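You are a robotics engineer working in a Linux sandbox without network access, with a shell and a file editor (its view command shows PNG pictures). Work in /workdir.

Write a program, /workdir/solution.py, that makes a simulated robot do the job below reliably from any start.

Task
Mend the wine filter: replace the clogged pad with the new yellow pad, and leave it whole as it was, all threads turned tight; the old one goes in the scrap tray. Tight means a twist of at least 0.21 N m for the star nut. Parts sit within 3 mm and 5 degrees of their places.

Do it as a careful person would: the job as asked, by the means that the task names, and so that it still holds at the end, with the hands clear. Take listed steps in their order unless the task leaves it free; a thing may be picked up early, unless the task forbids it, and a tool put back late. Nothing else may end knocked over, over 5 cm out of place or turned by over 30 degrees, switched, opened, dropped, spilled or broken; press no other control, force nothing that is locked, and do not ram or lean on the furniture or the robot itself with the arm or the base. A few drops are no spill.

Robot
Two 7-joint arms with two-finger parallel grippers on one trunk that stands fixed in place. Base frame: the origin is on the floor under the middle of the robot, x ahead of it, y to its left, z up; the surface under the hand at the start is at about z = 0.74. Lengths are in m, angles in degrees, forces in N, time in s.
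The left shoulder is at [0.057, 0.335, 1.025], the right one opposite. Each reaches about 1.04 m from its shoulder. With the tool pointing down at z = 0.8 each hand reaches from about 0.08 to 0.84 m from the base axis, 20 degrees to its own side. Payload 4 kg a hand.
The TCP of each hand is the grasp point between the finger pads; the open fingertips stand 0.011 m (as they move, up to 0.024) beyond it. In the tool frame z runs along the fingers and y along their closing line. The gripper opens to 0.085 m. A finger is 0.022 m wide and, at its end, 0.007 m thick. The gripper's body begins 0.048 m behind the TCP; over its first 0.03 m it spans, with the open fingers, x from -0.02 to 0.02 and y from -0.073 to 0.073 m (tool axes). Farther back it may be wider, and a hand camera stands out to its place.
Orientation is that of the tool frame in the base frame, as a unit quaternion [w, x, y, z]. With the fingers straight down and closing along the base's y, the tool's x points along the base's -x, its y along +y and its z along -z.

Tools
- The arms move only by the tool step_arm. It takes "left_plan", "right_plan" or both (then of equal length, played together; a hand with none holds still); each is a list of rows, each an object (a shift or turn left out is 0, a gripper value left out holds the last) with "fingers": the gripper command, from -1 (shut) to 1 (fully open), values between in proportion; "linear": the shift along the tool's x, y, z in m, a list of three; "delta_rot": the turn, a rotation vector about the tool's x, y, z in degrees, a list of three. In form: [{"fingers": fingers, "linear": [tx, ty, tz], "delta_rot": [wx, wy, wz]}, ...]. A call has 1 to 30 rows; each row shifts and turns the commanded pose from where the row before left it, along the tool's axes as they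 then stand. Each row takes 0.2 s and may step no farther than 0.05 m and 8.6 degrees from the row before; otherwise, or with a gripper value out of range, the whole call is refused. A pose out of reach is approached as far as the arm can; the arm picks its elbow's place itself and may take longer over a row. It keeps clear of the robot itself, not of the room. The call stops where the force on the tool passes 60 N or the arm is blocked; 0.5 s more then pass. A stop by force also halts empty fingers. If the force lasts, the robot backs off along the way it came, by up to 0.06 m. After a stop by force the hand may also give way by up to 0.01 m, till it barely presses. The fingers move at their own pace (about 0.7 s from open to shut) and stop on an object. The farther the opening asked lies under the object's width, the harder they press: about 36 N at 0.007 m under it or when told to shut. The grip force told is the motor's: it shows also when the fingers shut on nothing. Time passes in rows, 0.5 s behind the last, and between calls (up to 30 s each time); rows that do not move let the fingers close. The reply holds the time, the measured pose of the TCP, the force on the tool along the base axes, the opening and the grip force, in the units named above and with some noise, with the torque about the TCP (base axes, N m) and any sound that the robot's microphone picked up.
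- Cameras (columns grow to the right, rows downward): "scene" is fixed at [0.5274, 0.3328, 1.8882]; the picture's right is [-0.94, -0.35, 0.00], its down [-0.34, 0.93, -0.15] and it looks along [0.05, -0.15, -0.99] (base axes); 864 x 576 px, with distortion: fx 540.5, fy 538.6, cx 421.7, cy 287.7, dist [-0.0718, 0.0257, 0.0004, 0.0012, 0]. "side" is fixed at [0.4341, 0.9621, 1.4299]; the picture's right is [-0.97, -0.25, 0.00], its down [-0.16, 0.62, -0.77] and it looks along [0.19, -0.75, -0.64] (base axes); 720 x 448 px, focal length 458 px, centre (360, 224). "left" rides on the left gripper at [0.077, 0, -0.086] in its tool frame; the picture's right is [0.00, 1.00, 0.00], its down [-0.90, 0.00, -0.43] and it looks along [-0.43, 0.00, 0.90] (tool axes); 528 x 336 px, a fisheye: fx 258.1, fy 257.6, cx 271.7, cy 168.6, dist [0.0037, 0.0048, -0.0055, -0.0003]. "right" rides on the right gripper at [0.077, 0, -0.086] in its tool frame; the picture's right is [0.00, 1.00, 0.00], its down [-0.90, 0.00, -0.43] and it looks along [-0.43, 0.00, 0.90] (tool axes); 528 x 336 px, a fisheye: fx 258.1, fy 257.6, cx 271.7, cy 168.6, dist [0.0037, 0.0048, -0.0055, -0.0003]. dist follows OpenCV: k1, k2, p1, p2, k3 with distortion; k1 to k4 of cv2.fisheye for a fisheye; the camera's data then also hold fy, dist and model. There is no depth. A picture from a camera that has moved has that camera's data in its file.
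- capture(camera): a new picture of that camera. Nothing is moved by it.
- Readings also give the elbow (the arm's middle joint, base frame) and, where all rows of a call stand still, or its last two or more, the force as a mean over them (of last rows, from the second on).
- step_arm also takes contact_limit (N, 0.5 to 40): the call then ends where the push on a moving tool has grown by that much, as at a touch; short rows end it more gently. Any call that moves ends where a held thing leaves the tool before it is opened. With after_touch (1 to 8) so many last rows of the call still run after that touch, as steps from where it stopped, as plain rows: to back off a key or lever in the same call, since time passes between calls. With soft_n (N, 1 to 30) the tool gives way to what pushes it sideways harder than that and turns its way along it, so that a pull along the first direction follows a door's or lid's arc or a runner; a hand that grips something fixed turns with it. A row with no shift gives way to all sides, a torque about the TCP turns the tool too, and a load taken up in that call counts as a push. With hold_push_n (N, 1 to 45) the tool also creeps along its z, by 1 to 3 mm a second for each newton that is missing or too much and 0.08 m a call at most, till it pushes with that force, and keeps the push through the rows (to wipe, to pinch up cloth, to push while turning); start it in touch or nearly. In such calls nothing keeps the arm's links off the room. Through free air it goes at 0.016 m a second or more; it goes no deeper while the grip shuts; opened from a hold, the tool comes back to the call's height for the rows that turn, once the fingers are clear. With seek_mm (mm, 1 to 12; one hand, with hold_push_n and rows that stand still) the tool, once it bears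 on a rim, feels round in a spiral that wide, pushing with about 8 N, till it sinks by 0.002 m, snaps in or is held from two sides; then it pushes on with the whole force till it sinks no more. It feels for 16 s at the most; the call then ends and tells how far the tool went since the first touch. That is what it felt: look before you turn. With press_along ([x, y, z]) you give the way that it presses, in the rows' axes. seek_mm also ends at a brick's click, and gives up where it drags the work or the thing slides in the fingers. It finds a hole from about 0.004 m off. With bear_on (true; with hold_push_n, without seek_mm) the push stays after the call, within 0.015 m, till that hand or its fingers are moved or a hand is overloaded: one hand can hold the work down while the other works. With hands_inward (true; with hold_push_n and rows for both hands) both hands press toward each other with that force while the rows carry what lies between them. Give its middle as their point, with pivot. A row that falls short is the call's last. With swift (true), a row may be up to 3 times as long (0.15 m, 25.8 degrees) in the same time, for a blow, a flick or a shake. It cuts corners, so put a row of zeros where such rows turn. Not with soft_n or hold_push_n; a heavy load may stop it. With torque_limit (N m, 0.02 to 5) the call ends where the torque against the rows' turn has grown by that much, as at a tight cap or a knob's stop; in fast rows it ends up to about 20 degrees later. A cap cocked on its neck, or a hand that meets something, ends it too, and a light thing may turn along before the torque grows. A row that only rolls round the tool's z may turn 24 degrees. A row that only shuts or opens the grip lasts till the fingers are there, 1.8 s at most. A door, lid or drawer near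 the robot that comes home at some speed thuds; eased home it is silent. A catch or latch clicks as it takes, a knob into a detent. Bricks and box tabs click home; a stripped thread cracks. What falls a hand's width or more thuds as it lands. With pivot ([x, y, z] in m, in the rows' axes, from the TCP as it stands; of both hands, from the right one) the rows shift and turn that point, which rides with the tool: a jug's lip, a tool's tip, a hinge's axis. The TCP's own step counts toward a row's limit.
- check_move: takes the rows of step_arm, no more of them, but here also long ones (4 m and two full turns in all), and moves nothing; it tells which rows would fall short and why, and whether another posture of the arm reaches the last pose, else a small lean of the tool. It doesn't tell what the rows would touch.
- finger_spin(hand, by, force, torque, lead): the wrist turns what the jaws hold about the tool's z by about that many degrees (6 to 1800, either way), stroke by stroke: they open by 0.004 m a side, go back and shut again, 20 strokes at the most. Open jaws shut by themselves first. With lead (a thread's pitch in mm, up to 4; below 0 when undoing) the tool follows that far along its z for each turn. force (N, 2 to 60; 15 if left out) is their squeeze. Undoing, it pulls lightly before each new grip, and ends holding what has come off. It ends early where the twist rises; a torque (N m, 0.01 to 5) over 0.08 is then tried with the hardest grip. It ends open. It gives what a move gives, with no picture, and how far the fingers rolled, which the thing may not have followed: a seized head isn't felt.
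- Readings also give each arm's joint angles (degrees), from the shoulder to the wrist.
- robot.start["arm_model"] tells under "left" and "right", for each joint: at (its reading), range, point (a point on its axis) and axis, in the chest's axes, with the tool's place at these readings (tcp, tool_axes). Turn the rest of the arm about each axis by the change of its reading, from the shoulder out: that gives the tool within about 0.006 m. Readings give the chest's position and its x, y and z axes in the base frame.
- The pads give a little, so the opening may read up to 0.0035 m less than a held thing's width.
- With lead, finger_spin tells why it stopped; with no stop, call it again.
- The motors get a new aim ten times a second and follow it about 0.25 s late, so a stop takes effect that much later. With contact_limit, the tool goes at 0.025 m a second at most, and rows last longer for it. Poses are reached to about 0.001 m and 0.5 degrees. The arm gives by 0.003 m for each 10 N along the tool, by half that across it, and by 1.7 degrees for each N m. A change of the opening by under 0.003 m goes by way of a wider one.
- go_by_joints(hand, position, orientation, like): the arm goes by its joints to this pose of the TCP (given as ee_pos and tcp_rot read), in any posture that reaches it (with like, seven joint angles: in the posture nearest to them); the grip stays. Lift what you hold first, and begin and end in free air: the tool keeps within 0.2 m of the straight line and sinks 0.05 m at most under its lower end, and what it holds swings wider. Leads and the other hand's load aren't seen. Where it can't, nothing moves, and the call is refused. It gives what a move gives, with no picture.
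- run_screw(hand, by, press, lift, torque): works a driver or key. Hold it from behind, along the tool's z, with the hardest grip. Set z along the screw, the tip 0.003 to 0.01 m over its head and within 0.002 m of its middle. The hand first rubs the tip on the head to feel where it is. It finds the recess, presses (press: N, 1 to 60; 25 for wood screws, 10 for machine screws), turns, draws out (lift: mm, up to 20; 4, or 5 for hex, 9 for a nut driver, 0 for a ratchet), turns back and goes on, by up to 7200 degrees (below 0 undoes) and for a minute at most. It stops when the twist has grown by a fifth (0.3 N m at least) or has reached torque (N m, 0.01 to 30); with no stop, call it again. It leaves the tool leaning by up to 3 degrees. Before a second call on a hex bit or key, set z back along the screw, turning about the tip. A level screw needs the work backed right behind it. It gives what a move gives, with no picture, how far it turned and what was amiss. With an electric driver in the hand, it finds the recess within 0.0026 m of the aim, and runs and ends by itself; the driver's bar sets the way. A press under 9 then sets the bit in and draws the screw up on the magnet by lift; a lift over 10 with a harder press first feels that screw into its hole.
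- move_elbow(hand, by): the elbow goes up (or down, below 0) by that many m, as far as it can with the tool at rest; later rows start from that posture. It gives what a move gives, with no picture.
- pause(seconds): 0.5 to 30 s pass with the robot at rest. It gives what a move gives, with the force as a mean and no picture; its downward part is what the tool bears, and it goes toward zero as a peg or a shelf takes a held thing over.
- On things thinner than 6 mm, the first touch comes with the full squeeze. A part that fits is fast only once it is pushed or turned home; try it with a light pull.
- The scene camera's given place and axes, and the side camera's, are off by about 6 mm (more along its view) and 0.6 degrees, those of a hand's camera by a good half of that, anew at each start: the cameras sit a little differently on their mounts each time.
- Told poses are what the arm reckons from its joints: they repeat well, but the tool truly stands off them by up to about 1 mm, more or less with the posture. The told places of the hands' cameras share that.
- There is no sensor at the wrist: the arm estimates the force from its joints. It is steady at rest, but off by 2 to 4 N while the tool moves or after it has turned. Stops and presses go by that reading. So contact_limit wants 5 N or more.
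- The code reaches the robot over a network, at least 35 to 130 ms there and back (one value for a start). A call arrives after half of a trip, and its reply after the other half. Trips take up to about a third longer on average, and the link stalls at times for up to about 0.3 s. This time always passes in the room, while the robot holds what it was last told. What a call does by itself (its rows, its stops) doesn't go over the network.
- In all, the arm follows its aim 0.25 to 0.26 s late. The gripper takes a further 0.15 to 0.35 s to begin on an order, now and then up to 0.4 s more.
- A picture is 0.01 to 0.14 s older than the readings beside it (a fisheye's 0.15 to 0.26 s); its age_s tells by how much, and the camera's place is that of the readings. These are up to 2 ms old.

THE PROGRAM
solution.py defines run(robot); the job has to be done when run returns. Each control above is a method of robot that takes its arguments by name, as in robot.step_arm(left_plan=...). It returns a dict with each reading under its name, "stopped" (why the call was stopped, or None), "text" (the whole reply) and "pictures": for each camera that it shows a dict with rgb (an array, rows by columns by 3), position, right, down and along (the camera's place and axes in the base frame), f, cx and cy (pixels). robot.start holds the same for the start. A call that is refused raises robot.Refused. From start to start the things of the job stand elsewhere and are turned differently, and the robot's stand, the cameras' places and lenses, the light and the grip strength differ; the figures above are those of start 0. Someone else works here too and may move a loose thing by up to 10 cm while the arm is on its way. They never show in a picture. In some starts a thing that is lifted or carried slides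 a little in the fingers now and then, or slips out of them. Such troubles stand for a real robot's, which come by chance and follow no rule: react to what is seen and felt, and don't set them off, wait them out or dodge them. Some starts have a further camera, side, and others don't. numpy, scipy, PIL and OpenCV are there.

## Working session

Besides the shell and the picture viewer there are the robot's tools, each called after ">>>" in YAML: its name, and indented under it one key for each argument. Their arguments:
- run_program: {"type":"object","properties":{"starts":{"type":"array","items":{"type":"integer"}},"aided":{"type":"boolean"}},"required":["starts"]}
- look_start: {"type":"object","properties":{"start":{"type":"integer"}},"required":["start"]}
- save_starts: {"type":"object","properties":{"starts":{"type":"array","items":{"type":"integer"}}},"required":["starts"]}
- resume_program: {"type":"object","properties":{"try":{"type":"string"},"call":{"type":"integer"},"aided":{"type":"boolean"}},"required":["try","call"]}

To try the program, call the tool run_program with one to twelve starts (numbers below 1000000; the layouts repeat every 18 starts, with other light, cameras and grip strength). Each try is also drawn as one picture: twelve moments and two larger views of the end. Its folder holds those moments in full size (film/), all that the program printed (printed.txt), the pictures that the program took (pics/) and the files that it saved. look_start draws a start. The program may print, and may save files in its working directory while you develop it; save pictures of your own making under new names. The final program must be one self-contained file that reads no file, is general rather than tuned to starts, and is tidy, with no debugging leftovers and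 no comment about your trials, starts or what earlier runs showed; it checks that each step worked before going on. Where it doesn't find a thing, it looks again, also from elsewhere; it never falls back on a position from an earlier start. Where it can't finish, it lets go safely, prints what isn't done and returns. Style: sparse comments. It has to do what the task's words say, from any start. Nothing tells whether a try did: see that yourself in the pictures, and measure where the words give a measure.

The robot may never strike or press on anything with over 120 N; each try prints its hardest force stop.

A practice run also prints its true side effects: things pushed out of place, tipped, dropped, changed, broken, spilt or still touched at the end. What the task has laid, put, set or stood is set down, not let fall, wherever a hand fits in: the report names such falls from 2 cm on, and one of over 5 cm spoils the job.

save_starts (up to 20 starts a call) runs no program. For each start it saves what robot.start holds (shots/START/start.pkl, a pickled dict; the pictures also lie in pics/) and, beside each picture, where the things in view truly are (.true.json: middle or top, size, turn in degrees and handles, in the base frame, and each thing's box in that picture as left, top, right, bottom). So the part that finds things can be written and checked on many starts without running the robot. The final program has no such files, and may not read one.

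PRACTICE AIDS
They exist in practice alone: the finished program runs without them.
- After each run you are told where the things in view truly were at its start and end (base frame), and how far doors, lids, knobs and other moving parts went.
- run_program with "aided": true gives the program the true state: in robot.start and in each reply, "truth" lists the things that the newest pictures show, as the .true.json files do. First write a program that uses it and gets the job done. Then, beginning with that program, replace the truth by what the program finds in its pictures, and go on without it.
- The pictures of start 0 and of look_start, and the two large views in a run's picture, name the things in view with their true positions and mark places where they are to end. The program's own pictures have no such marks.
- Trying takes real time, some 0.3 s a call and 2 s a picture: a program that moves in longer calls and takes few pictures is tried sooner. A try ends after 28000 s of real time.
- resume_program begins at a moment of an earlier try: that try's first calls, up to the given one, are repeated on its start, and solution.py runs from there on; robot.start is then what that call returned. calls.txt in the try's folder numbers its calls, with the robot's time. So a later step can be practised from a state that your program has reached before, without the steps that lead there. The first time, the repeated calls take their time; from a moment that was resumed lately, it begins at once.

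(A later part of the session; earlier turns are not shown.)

>>> run_program:
  starts: [102,106,107,20,36,39,43,48,49,53,55,56]
  aided: true

```text
start 102: the program ran to its end; ended at 21 s after 5 calls; force stops 0; side effects: none; picture: runs/025_start102/film.png
truly, at the start (base frame, m): filter base middle [0.616, 0.154, 0.78], turned -71.0 degrees; yellow pad middle [0.602, 0.497, 0.764], turned -91.0 degrees; red filter plate middle [0.629, 0.158, 0.786], turned -71.0 degrees; white pad middle [0.629, 0.158, 0.794], turned -71.0 degrees; filter head middle [0.629, 0.158, 0.832], turned -71.0 degrees; star nut middle [0.605, 0.224, 0.821], turned -71.0 degrees; star nut middle [0.652, 0.092, 0.821], turned -71.0 degrees; clogged pad middle [0.629, 0.158, 0.778], turned -71.0 degrees; scrap top [0.617, -0.141, 0.744], turned -102.0 degrees; scrap tray middle [0.617, -0.141, 0.751], turned -102.0 degrees
truly, at the end (base frame, m): filter base middle [0.616, 0.154, 0.78], turned -71.0 degrees; yellow pad middle [0.602, 0.497, 0.764], turned -91.0 degrees; red filter plate middle [0.629, 0.158, 0.786], turned -71.0 degrees; white pad middle [0.629, 0.158, 0.794], turned -71.0 degrees; filter head middle [0.629, 0.158, 0.832], turned -71.0 degrees; star nut middle [0.605, 0.224, 0.821], turned -71.0 degrees; star nut middle [0.652, 0.092, 0.821], turned -71.0 degrees; clogged pad middle [0.629, 0.158, 0.778], turned -71.0 degrees; scrap top [0.617, -0.141, 0.744], turned -102.0 degrees; muslin middle [0.4, -0.533, 0.759], its own corners [[0.305, -0.573, 0.741], [0.348, -0.5, 0.741], [0.453, -0.508, 0.741], [0.394, -0.604, 0.742]], 23% lying open; blue glass cloth middle [0.576, -0.557, 0.76], its own corners [[0.573, -0.56, 0.741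], [0.62, -0.44, 0.758], [0.628, -0.485, 0.771], [0.477, -0.613, 0.741]], 22% lying open; pad board middle [0.677, 0.496, 0.751], turned -91.0 degrees
FAILED 0 measure the filter TypeError("can't multiply sequence by non-int of type 'numpy.bool'")

start 106: the program ran to its end; ended at 12 s after 5 calls; force stops 0; side effects: none; picture: runs/025_start106/film.png
truly, at the start (base frame, m): filter base middle [0.596, 0.187, 0.78], turned -96.0 degrees; yellow pad middle [0.569, 0.474, 0.764], turned -87.0 degrees; red filter plate middle [0.61, 0.186, 0.786], turned -96.0 degrees; white pad middle [0.61, 0.186, 0.794], turned -96.0 degrees; filter head middle [0.61, 0.186, 0.832], turned -96.0 degrees; star nut middle [0.618, 0.256, 0.821], turned -96.0 degrees; star nut middle [0.602, 0.116, 0.821], turned -96.0 degrees; clogged pad middle [0.61, 0.186, 0.778], turned -96.0 degrees; scrap top [0.625, -0.152, 0.744], turned -68.0 degrees; scrap tray middle [0.625, -0.152, 0.751], turned -68.0 degrees; pad board middle [0.644, 0.478, 0.751], turned -87.0 degrees
truly, at the end (base frame, m): filter base middle [0.596, 0.187, 0.78], turned -96.0 degrees; yellow pad middle [0.569, 0.474, 0.764], turned -87.0 degrees; red filter plate middle [0.61, 0.186, 0.786], turned -96.0 degrees; white pad middle [0.61, 0.186, 0.794], turned -96.0 degrees; filter head middle [0.61, 0.186, 0.832], turned -96.0 degrees; star nut middle [0.618, 0.256, 0.821], turned -96.0 degrees; star nut middle [0.602, 0.116, 0.821], turned -96.0 degrees; clogged pad middle [0.61, 0.186, 0.778], turned -96.0 degrees; scrap top [0.625, -0.152, 0.744], turned -68.0 degrees; muslin middle [0.4, -0.533, 0.759], its own corners [[0.305, -0.573, 0.741], [0.348, -0.5, 0.741],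 [0.453, -0.508, 0.741], [0.394, -0.604, 0.742]], 23% lying open; blue glass cloth middle [0.576, -0.557, 0.76], its own corners [[0.573, -0.56, 0.741], [0.62, -0.44, 0.758], [0.628, -0.485, 0.771], [0.477, -0.613, 0.741]], 22% lying open; pad board middle [0.644, 0.478, 0.751], turned -87.0 degrees
FAILED 0 measure the filter TypeError("can't multiply sequence by non-int of type 'numpy.bool'")

start 107: the program ran to its end; ended at 12 s after 5 calls; force stops 0; side effects: none; picture: runs/025_start107/film.png
truly, at the start (base frame, m): filter base middle [0.514, 0.14, 0.78], turned -103.0 degrees; yellow pad middle [0.536, 0.455, 0.764], turned -97.0 degrees; red filter plate middle [0.527, 0.137, 0.786], turned -103.0 degrees; white pad middle [0.527, 0.137, 0.794], turned -103.0 degrees; filter head middle [0.527, 0.137, 0.832], turned -103.0 degrees; star nut middle [0.543, 0.205, 0.821], turned -103.0 degrees; star nut middle [0.511, 0.069, 0.821], turned -103.0 degrees; clogged pad middle [0.527, 0.137, 0.778], turned -103.0 degrees; scrap top [0.556, -0.183, 0.744], turned -86.0 degrees; scrap tray middle [0.556, -0.183, 0.751], turned -86.0 degrees
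truly, at the end (base frame, m): filter base middle [0.514, 0.14, 0.78], turned -103.0 degrees; yellow pad middle [0.536, 0.455, 0.764], turned -97.0 degrees; red filter plate middle [0.527, 0.137, 0.786], turned -103.0 degrees; white pad middle [0.527, 0.137, 0.794], turned -103.0 degrees; filter head middle [0.527, 0.137, 0.832], turned -103.0 degrees; star nut middle [0.543, 0.205, 0.821], turned -103.0 degrees; star nut middle [0.511, 0.069, 0.821], turned -103.0 degrees; clogged pad middle [0.527, 0.137, 0.778], turned -103.0 degrees; scrap top [0.556, -0.183, 0.744], turned -86.0 degrees; muslin middle [0.35, -0.583, 0.759], its own corners [[0.255, -0.623, 0.741], [0.298, -0.55, 0.741], [0.403, -0.558, 0.741], [0.344, -0.654, 0.742]], 23% lying open; blue glass cloth middle [0.526, -0.607, 0.76], its own corners [[0.523, -0.61, 0.741], [0.57, -0.49, 0.758], [0.578, -0.535, 0.771], [0.427, -0.663, 0.741]], 22% lying open; pad board middle [0.61, 0.446, 0.751], turned -97.0 degrees
FAILED 0 measure the filter TypeError("can't multiply sequence by non-int of type 'numpy.bool'")

start 20: the program ran to its end; ended at 12 s after 5 calls; force stops 0; side effects: none; picture: runs/025_start20/film.png
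truly, at the start (base frame, m): filter base middle [0.526, 0.166, 0.78], turned -55.0 degrees; yellow pad middle [0.559, 0.486, 0.764], turned -89.0 degrees; red filter plate middle [0.537, 0.174, 0.786], turned -55.0 degrees; white pad middle [0.537, 0.174, 0.794], turned -55.0 degrees; filter head middle [0.537, 0.174, 0.832], turned -55.0 degrees; star nut middle [0.497, 0.231, 0.821], turned -55.0 degrees; star nut middle [0.578, 0.117, 0.821], turned -55.0 degrees; clogged pad middle [0.537, 0.174, 0.778], turned -55.0 degrees; scrap top [0.572, -0.156, 0.744], turned -69.0 degrees; scrap tray middle [0.572, -0.156, 0.751], turned -69.0 degrees
truly, at the end (base frame, m): filter base middle [0.526, 0.166, 0.78], turned -55.0 degrees; yellow pad middle [0.559, 0.486, 0.764], turned -89.0 degrees; red filter plate middle [0.537, 0.174, 0.786], turned -55.0 degrees; white pad middle [0.537, 0.174, 0.794], turned -55.0 degrees; filter head middle [0.537, 0.174, 0.832], turned -55.0 degrees; star nut middle [0.497, 0.231, 0.821], turned -55.0 degrees; star nut middle [0.578, 0.117, 0.821], turned -55.0 degrees; clogged pad middle [0.537, 0.174, 0.778], turned -55.0 degrees; scrap top [0.572, -0.156, 0.744], turned -69.0 degrees; muslin middle [0.35, -0.533, 0.759], its own corners [[0.255, -0.573, 0.741], [0.298, -0.5, 0.741], [0.403, -0.509, 0.741], [0.344, -0.604, 0.742]], 23% lying open; blue glass cloth middle [0.525, -0.557, 0.76], its own corners [[0.523, -0.56, 0.741], [0.569, -0.44, 0.758], [0.577, -0.485, 0.771], [0.427, -0.613, 0.741]], 22% lying open; pad board middle [0.634, 0.488, 0.751], turned -89.0 degrees
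FAILED 0 measure the filter TypeError("can't multiply sequence by non-int of type 'numpy.bool'")

start 36: the program ran to its end; ended at 14 s after 5 calls; force stops 0; side effects: none; picture: runs/025_start36/film.png
truly, at the start (base frame, m): filter base middle [0.699, 0.195, 0.78], turned -96.0 degrees; yellow pad middle [0.581, 0.49, 0.764], turned -87.0 degrees; red filter plate middle [0.712, 0.194, 0.786], turned -96.0 degrees; white pad middle [0.712, 0.194, 0.794], turned -96.0 degrees; filter head middle [0.712, 0.194, 0.832], turned -96.0 degrees; star nut middle [0.719, 0.263, 0.821], turned -96.0 degrees; star nut middle [0.706, 0.124, 0.821], turned -96.0 degrees; clogged pad middle [0.712, 0.194, 0.778], turned -96.0 degrees; scrap top [0.625, -0.158, 0.744], turned -98.0 degrees; scrap tray middle [0.625, -0.158, 0.751], turned -98.0 degrees; pad board middle [0.656, 0.495, 0.751], turned -87.0 degrees
truly, at the end (base frame, m): filter base middle [0.699, 0.195, 0.78], turned -96.0 degrees; yellow pad middle [0.581, 0.49, 0.764], turned -87.0 degrees; red filter plate middle [0.712, 0.194, 0.786], turned -96.0 degrees; white pad middle [0.712, 0.194, 0.794], turned -96.0 degrees; filter head middle [0.712, 0.194, 0.832], turned -96.0 degrees; star nut middle [0.719, 0.263, 0.821], turned -96.0 degrees; star nut middle [0.706, 0.124, 0.821], turned -96.0 degrees; clogged pad middle [0.712, 0.194, 0.778], turned -96.0 degrees; scrap top [0.625, -0.158, 0.744], turned -98.0 degrees; muslin middle [0.4, -0.533, 0.759], its own corners [[0.305, -0.573, 0.741], [0.348, -0.5, 0.741], [0.453, -0.508, 0.741], [0.394, -0.604, 0.742]], 23% lying open; blue glass cloth middle [0.576, -0.557, 0.76], its own corners [[0.573, -0.56, 0.741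], [0.62, -0.44, 0.758], [0.628, -0.485, 0.771], [0.477, -0.613, 0.741]], 22% lying open; pad board middle [0.656, 0.495, 0.751], turned -87.0 degrees
FAILED 0 measure the filter TypeError("can't multiply sequence by non-int of type 'numpy.bool'")

start 39: the program ran to its end; ended at 11 s after 5 calls; force stops 0; side effects: none; picture: runs/025_start39/film.png
truly, at the start (base frame, m): filter base middle [0.68, 0.15, 0.78], turned -97.0 degrees; yellow pad middle [0.593, 0.457, 0.764], turned -99.0 degrees; red filter plate middle [0.693, 0.148, 0.786], turned -97.0 degrees; white pad middle [0.693, 0.148, 0.794], turned -97.0 degrees; filter head middle [0.693, 0.148, 0.832], turned -97.0 degrees; star nut middle [0.701, 0.218, 0.821], turned -97.0 degrees; star nut middle [0.685, 0.079, 0.821], turned -97.0 degrees; clogged pad middle [0.693, 0.148, 0.778], turned -97.0 degrees; scrap top [0.628, -0.15, 0.744], turned -95.0 degrees; scrap tray middle [0.628, -0.15, 0.751], turned -95.0 degrees
truly, at the end (base frame, m): filter base middle [0.68, 0.15, 0.78], turned -97.0 degrees; yellow pad middle [0.593, 0.457, 0.764], turned -99.0 degrees; red filter plate middle [0.693, 0.148, 0.786], turned -97.0 degrees; white pad middle [0.693, 0.148, 0.794], turned -97.0 degrees; filter head middle [0.693, 0.148, 0.832], turned -97.0 degrees; star nut middle [0.701, 0.218, 0.821], turned -97.0 degrees; star nut middle [0.685, 0.079, 0.821], turned -97.0 degrees; clogged pad middle [0.693, 0.148, 0.778], turned -97.0 degrees; scrap top [0.628, -0.15, 0.744], turned -95.0 degrees; muslin middle [0.4, -0.533, 0.759], its own corners [[0.305, -0.573, 0.741], [0.348, -0.5, 0.741], [0.453, -0.508, 0.741], [0.394, -0.604, 0.742]], 23% lying open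; blue glass cloth middle [0.576, -0.557, 0.76], its own corners [[0.573, -0.56, 0.741], [0.62, -0.44, 0.758], [0.628, -0.485, 0.771], [0.477, -0.613, 0.741]], 22% lying open; pad board middle [0.668, 0.446, 0.751], turned -99.0 degrees
FAILED 0 measure the filter TypeError("can't multiply sequence by non-int of type 'numpy.bool'")

start 43: the program ran to its end; ended at 12 s after 5 calls; force stops 0; side effects: none; picture: runs/025_start43/film.png
truly, at the start (base frame, m): filter base middle [0.583, 0.125, 0.78], turned -119.0 degrees; yellow pad middle [0.551, 0.432, 0.764], turned -98.0 degrees; red filter plate middle [0.595, 0.118, 0.786], turned -119.0 degrees; white pad middle [0.595, 0.118, 0.794], turned -119.0 degrees; filter head middle [0.595, 0.118, 0.832], turned -119.0 degrees; star nut middle [0.629, 0.18, 0.821], turned -119.0 degrees; star nut middle [0.562, 0.057, 0.821], turned -119.0 degrees; clogged pad middle [0.595, 0.118, 0.778], turned -119.0 degrees; scrap top [0.549, -0.188, 0.744], turned -87.0 degrees; scrap tray middle [0.549, -0.188, 0.751], turned -87.0 degrees
truly, at the end (base frame, m): filter base middle [0.583, 0.125, 0.78], turned -119.0 degrees; yellow pad middle [0.551, 0.432, 0.764], turned -98.0 degrees; red filter plate middle [0.595, 0.118, 0.786], turned -119.0 degrees; white pad middle [0.595, 0.118, 0.794], turned -119.0 degrees; filter head middle [0.595, 0.118, 0.832], turned -119.0 degrees; star nut middle [0.629, 0.18, 0.821], turned -119.0 degrees; star nut middle [0.562, 0.057, 0.821], turned -119.0 degrees; clogged pad middle [0.595, 0.118, 0.778], turned -119.0 degrees; scrap top [0.549, -0.188, 0.744], turned -87.0 degrees; muslin middle [0.35, -0.583, 0.759], its own corners [[0.255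, -0.623, 0.741], [0.298, -0.55, 0.741], [0.403, -0.559, 0.741], [0.344, -0.654, 0.742]], 23% lying open; blue glass cloth middle [0.525, -0.607, 0.76], its own corners [[0.523, -0.61, 0.741], [0.569, -0.49, 0.758], [0.577, -0.535, 0.771], [0.427, -0.663, 0.741]], 22% lying open; pad board middle [0.625, 0.422, 0.751], turned -98.0 degrees
FAILED 0 measure the filter TypeError("can't multiply sequence by non-int of type 'numpy.bool'")

start 48: the program ran to its end; ended at 13 s after 5 calls; force stops 0; side effects: none; picture: runs/025_start48/film.png
truly, at the start (base frame, m): filter base middle [0.616, 0.153, 0.78], turned -71.0 degrees; yellow pad middle [0.602, 0.496, 0.764], turned -91.0 degrees; red filter plate middle [0.629, 0.158, 0.786], turned -71.0 degrees; white pad middle [0.629, 0.158, 0.794], turned -71.0 degrees; filter head middle [0.629, 0.158, 0.832], turned -71.0 degrees; star nut middle [0.605, 0.224, 0.821], turned -71.0 degrees; star nut middle [0.652, 0.092, 0.821], turned -71.0 degrees; clogged pad middle [0.629, 0.158, 0.778], turned -71.0 degrees; scrap top [0.616, -0.141, 0.744], turned -102.0 degrees; scrap tray middle [0.616, -0.141, 0.751], turned -102.0 degrees
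truly, at the end (base frame, m): filter base middle [0.616, 0.153, 0.78], turned -71.0 degrees; yellow pad middle [0.602, 0.496, 0.764], turned -91.0 degrees; red filter plate middle [0.629, 0.158, 0.786], turned -71.0 degrees; white pad middle [0.629, 0.158, 0.794], turned -71.0 degrees; filter head middle [0.629, 0.158, 0.832], turned -71.0 degrees; star nut middle [0.605, 0.224, 0.821], turned -71.0 degrees; star nut middle [0.652, 0.092, 0.821], turned -71.0 degrees; clogged pad middle [0.629, 0.158, 0.778], turned -71.0 degrees; scrap top [0.616, -0.141, 0.744], turned -102.0 degrees; muslin middle [0.4, -0.533, 0.759], its own corners [[0.305, -0.573, 0.741], [0.348, -0.5, 0.741], [0.453, -0.509, 0.741], [0.394, -0.604, 0.742]], 23% lying open; blue glass cloth middle [0.575, -0.557, 0.76], its own corners [[0.573, -0.56, 0.741], [0.619, -0.44, 0.758], [0.627, -0.485, 0.771], [0.477, -0.613, 0.741]], 22% lying open; pad board middle [0.677, 0.495, 0.751], turned -91.0 degrees
FAILED 0 measure the filter TypeError("can't multiply sequence by non-int of type 'numpy.bool'")

start 49: the program ran to its end; ended at 11 s after 5 calls; force stops 0; side effects: none; picture: runs/025_start49/film.png
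truly, at the start (base frame, m): filter base middle [0.615, 0.199, 0.78], turned -86.0 degrees; yellow pad middle [0.593, 0.45, 0.764], turned -87.0 degrees; red filter plate middle [0.628, 0.2, 0.786], turned -86.0 degrees; white pad middle [0.628, 0.2, 0.794], turned -86.0 degrees; filter head middle [0.628, 0.2, 0.832], turned -86.0 degrees; star nut middle [0.624, 0.27, 0.821], turned -86.0 degrees; star nut middle [0.633, 0.13, 0.821], turned -86.0 degrees; clogged pad middle [0.628, 0.2, 0.778], turned -86.0 degrees; scrap top [0.606, -0.16, 0.744], turned -82.0 degrees; scrap tray middle [0.606, -0.16, 0.751], turned -82.0 degrees
truly, at the end (base frame, m): filter base middle [0.615, 0.199, 0.78], turned -86.0 degrees; yellow pad middle [0.593, 0.45, 0.764], turned -87.0 degrees; red filter plate middle [0.628, 0.2, 0.786], turned -86.0 degrees; white pad middle [0.628, 0.2, 0.794], turned -86.0 degrees; filter head middle [0.628, 0.2, 0.832], turned -86.0 degrees; star nut middle [0.624, 0.27, 0.821], turned -86.0 degrees; star nut middle [0.633, 0.13, 0.821], turned -86.0 degrees; clogged pad middle [0.628, 0.2, 0.778], turned -86.0 degrees; scrap top [0.606, -0.16, 0.744], turned -82.0 degrees; muslin middle [0.4, -0.533, 0.759], its own corners [[0.305, -0.573, 0.741], [0.348, -0.5, 0.741], [0.453, -0.509, 0.741], [0.394, -0.604, 0.742]], 23% lying open; blue glass cloth middle [0.575, -0.557, 0.76], its own corners [[0.573, -0.56, 0.741], [0.619, -0.44, 0.758], [0.627, -0.485, 0.771], [0.477, -0.613, 0.741]], 22% lying open; pad board middle [0.667, 0.453, 0.751], turned -87.0 degrees
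FAILED 0 measure the filter TypeError("can't multiply sequence by non-int of type 'numpy.bool'")

start 53: the program ran to its end; ended at 11 s after 5 calls; force stops 0; side effects: none; picture: runs/025_start53/film.png
truly, at the start (base frame, m): filter base middle [0.514, 0.14, 0.78], turned -103.0 degrees; yellow pad middle [0.536, 0.455, 0.764], turned -97.0 degrees; red filter plate middle [0.527, 0.137, 0.786], turned -103.0 degrees; white pad middle [0.527, 0.137, 0.794], turned -103.0 degrees; filter head middle [0.527, 0.137, 0.832], turned -103.0 degrees; star nut middle [0.543, 0.205, 0.821], turned -103.0 degrees; star nut middle [0.511, 0.069, 0.821], turned -103.0 degrees; clogged pad middle [0.527, 0.137, 0.778], turned -103.0 degrees; scrap top [0.556, -0.183, 0.744], turned -86.0 degrees; pad board middle [0.61, 0.446, 0.751], turned -97.0 degrees; scrap tray middle [0.556, -0.183, 0.751], turned -86.0 degrees
truly, at the end (base frame, m): filter base middle [0.514, 0.14, 0.78], turned -103.0 degrees; yellow pad middle [0.536, 0.455, 0.764], turned -97.0 degrees; red filter plate middle [0.527, 0.137, 0.786], turned -103.0 degrees; white pad middle [0.527, 0.137, 0.794], turned -103.0 degrees; filter head middle [0.527, 0.137, 0.832], turned -103.0 degrees; star nut middle [0.543, 0.205, 0.821], turned -103.0 degrees; star nut middle [0.511, 0.069, 0.821], turned -103.0 degrees; clogged pad middle [0.527, 0.137, 0.778], turned -103.0 degrees; scrap top [0.556, -0.183, 0.744], turned -86.0 degrees; muslin middle [0.35, -0.583, 0.759], its own corners [[0.255, -0.623, 0.741], [0.298, -0.55, 0.741], [0.403, -0.558, 0.741], [0.344, -0.654, 0.742]], 23% lying open; blue glass cloth middle [0.526, -0.607, 0.76], its own corners [[0.523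, -0.61, 0.741], [0.57, -0.49, 0.758], [0.578, -0.535, 0.771], [0.427, -0.663, 0.741]], 22% lying open; pad board middle [0.61, 0.446, 0.751], turned -97.0 degrees
FAILED 0 measure the filter TypeError("can't multiply sequence by non-int of type 'numpy.bool'")

start 55: the program ran to its end; ended at 12 s after 5 calls; force stops 0; side effects: none; picture: runs/025_start55/film.png
truly, at the start (base frame, m): filter base middle [0.642, 0.093, 0.78], turned -99.0 degrees; yellow pad middle [0.513, 0.385, 0.764], turned -99.0 degrees; red filter plate middle [0.655, 0.091, 0.786], turned -99.0 degrees; white pad middle [0.655, 0.091, 0.794], turned -99.0 degrees; filter head middle [0.655, 0.091, 0.832], turned -99.0 degrees; star nut middle [0.666, 0.161, 0.821], turned -99.0 degrees; star nut middle [0.645, 0.022, 0.821], turned -99.0 degrees; clogged pad middle [0.655, 0.091, 0.778], turned -99.0 degrees; scrap top [0.571, -0.205, 0.744], turned -92.0 degrees; pad board middle [0.588, 0.374, 0.751], turned -99.0 degrees; scrap tray middle [0.571, -0.205, 0.751], turned -92.0 degrees
truly, at the end (base frame, m): filter base middle [0.642, 0.093, 0.78], turned -99.0 degrees; yellow pad middle [0.513, 0.385, 0.764], turned -99.0 degrees; red filter plate middle [0.655, 0.091, 0.786], turned -99.0 degrees; white pad middle [0.655, 0.091, 0.794], turned -99.0 degrees; filter head middle [0.655, 0.091, 0.832], turned -99.0 degrees; star nut middle [0.666, 0.161, 0.821], turned -99.0 degrees; star nut middle [0.645, 0.022, 0.821], turned -99.0 degrees; clogged pad middle [0.655, 0.091, 0.778], turned -99.0 degrees; scrap top [0.571, -0.205, 0.744], turned -92.0 degrees; muslin middle [0.35, -0.633, 0.759], its own corners [[0.255, -0.673, 0.741], [0.298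, -0.6, 0.741], [0.403, -0.609, 0.741], [0.344, -0.704, 0.742]], 23% lying open; pad board middle [0.588, 0.374, 0.751], turned -99.0 degrees; blue glass cloth middle [0.525, -0.657, 0.76], its own corners [[0.523, -0.66, 0.741], [0.569, -0.54, 0.758], [0.577, -0.585, 0.771], [0.427, -0.713, 0.741]], 22% lying open
FAILED 0 measure the filter TypeError("can't multiply sequence by non-int of type 'numpy.bool'")

start 56: the program ran to its end; ended at 15 s after 5 calls; force stops 0; side effects: none; picture: runs/025_start56/film.png
truly, at the start (base frame, m): filter base middle [0.526, 0.166, 0.78], turned -55.0 degrees; yellow pad middle [0.559, 0.486, 0.764], turned -89.0 degrees; red filter plate middle [0.537, 0.174, 0.786], turned -55.0 degrees; white pad middle [0.537, 0.174, 0.794], turned -55.0 degrees; filter head middle [0.537, 0.174, 0.832], turned -55.0 degrees; star nut middle [0.497, 0.231, 0.821], turned -55.0 degrees; star nut middle [0.578, 0.117, 0.821], turned -55.0 degrees; clogged pad middle [0.537, 0.174, 0.778], turned -55.0 degrees; scrap top [0.572, -0.156, 0.744], turned -69.0 degrees; scrap tray middle [0.572, -0.156, 0.751], turned -69.0 degrees; pad board middle [0.634, 0.488, 0.751], turned -89.0 degrees
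truly, at the end (base frame, m): filter base middle [0.526, 0.166, 0.78], turned -55.0 degrees; yellow pad middle [0.559, 0.486, 0.764], turned -89.0 degrees; red filter plate middle [0.537, 0.174, 0.786], turned -55.0 degrees; white pad middle [0.537, 0.174, 0.794], turned -55.0 degrees; filter head middle [0.537, 0.174, 0.832], turned -55.0 degrees; star nut middle [0.497, 0.231, 0.821], turned -55.0 degrees; star nut middle [0.578, 0.117, 0.821], turned -55.0 degrees; clogged pad middle [0.537, 0.174, 0.778], turned -55.0 degrees; scrap top [0.572, -0.156, 0.744], turned -69.0 degrees; muslin middle [0.35, -0.533, 0.759], its own corners [[0.255, -0.573, 0.741], [0.298, -0.5, 0.741], [0.403, -0.509, 0.741], [0.344, -0.604, 0.742]], 23% lying open; blue glass cloth middle [0.525, -0.557, 0.76], its own corners [[0.523, -0.56, 0.741], [0.569, -0.44, 0.758], [0.577, -0.485, 0.771], [0.427, -0.613, 0.741]], 22% lying open; pad board middle [0.634, 0.488, 0.751], turned -89.0 degrees
FAILED 0 measure the filter TypeError("can't multiply sequence by non-int of type 'numpy.bool'")
```

```bash
cd /workdir; ls; ls dev runs; wc -l dev/vis.py dev/task.py; grep -n "near" dev/task.py | head -30
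```

```text
dev
pics
runs
shots
solution.py
start0
zoom.py
dev:
build.py
cam.py
fallback_023.py
harness.py
lib0.py
mont.py
mount0.npy
mount11.npy
mount16.npy
mount5.npy
o1.py
o2.py
t1.py
t10.py
t11.py
t12.py
t13.py
t14.py
t15.py
t16.py
t17.py
t18.py
t19.py
t2.py
t20.py
t21.py
t22.py
t23.py
t24.py
t25.py
t26.py
t27.py
t28.py
t3.py
t4.py
t5.py
t6.py
t7.py
t8.py
t9.py
task.py
task_023.py
task_v1.py
tv.py
vis.py
vis_023.py
x1.py
x2.py
x3.py

runs:
002_start16
003_start16
004_start0
004_start16
004_start2
005_start16
006_start0
006_start16
007_start16
008_start0
008_start11
008_start16
008_start5
009_start0
009_start14
009_start16
009_start2
010_start0
010_start12
010_start16
010_start2
010_start5
010_start7
011_start0
011_start12
011_start16
011_start2
011_start5
011_start7
012_start0
012_start12
012_start16
012_start2
012_start5
012_start7
013_start0
013_start1
013_start16
013_start3
013_start4
013_start5
013_start6
013_start7
013_start8
013_start9
014_start16
015_start16
016_start16
017_start16
018_start16
019_start16
020_start0
020_start10
020_start11
020_start12
020_start13
020_start14
020_start15
020_start17
020_start2
020_start4
020_start5
020_start7
021_start11
021_start15
021_start17
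021_start19
021_start20
021_start21
021_start24
021_start26
021_start27
021_start34
021_start4
021_start5
022_start20
022_start36
022_start37
022_start39
022_start4
022_start41
022_start43
022_start46
022_start48
022_start49
022_start50
022_start53
023_start100
023_start101
023_start102
023_start103
023_start104
023_start105
023_start106
023_start107
023_start108
023_start109
023_start110
023_start111
024_start107
025_start102
025_start106
025_start107
025_start20
025_start36
025_start39
025_start43
025_start48
025_start49
025_start53
025_start55
025_start56
  485 dev/vis.py
  989 dev/task.py
 1474 total
81:        rows = [{"linear": [float(v) for v in s[:3]], "delta_rot": [float(v) for v in s[3:]]} for s in steps]
246:        """Bare places on the table for a part that lies like `wish`, the nearest first."""
334:    def spot(self, shape, view, near=None, share=0):
340:        if near is not None:
341:            loose = not shape.small and tilt_of(near) > 1
342:            fits.append(self.fit(shape, view, near, LOOSE if loose else LYING if self.mount.any() else LEVEL))
343:            unmoved = shape.small and tilt_of(near) < 5 and gap(fits[0].pose, near) < 0.003
354:        guesses += [shift(*place(near, [0, 0, 0.013])[:2])] if shape.small and near is not None else []
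388:        nearby = [(np.clip(last[0, 3], 0.4, 0.68), last[1, 3], np.clip(heading_of(self.hand.aim), 60, 240))]
392:            for x, y, heading in nearby + sorted(STATIONS, key=lambda s: gap(shift(*s[:2]), last)):
400:                self.where[shape] = pose if shape.small else nearest_twin(pose, last)
416:            self.where[shape] = nearest_twin(pose, expected) if not shape.small else pose
450:        near = gap(hand.aim, target) < 0.05 and not turning
451:        for floor in [0] * near + list(TABLE + np.arange(0.09 + sag, 0.18, 0.012)):
459:        """True if the hand has got there, or as near as it reaches."""
547:            elif self.take(part, nearest_twin(pose, tool @ np.linalg.inv(part.hold), part.period), tool, width):
812:                pose = nearest_twin(base, self.taken_from[part])
```

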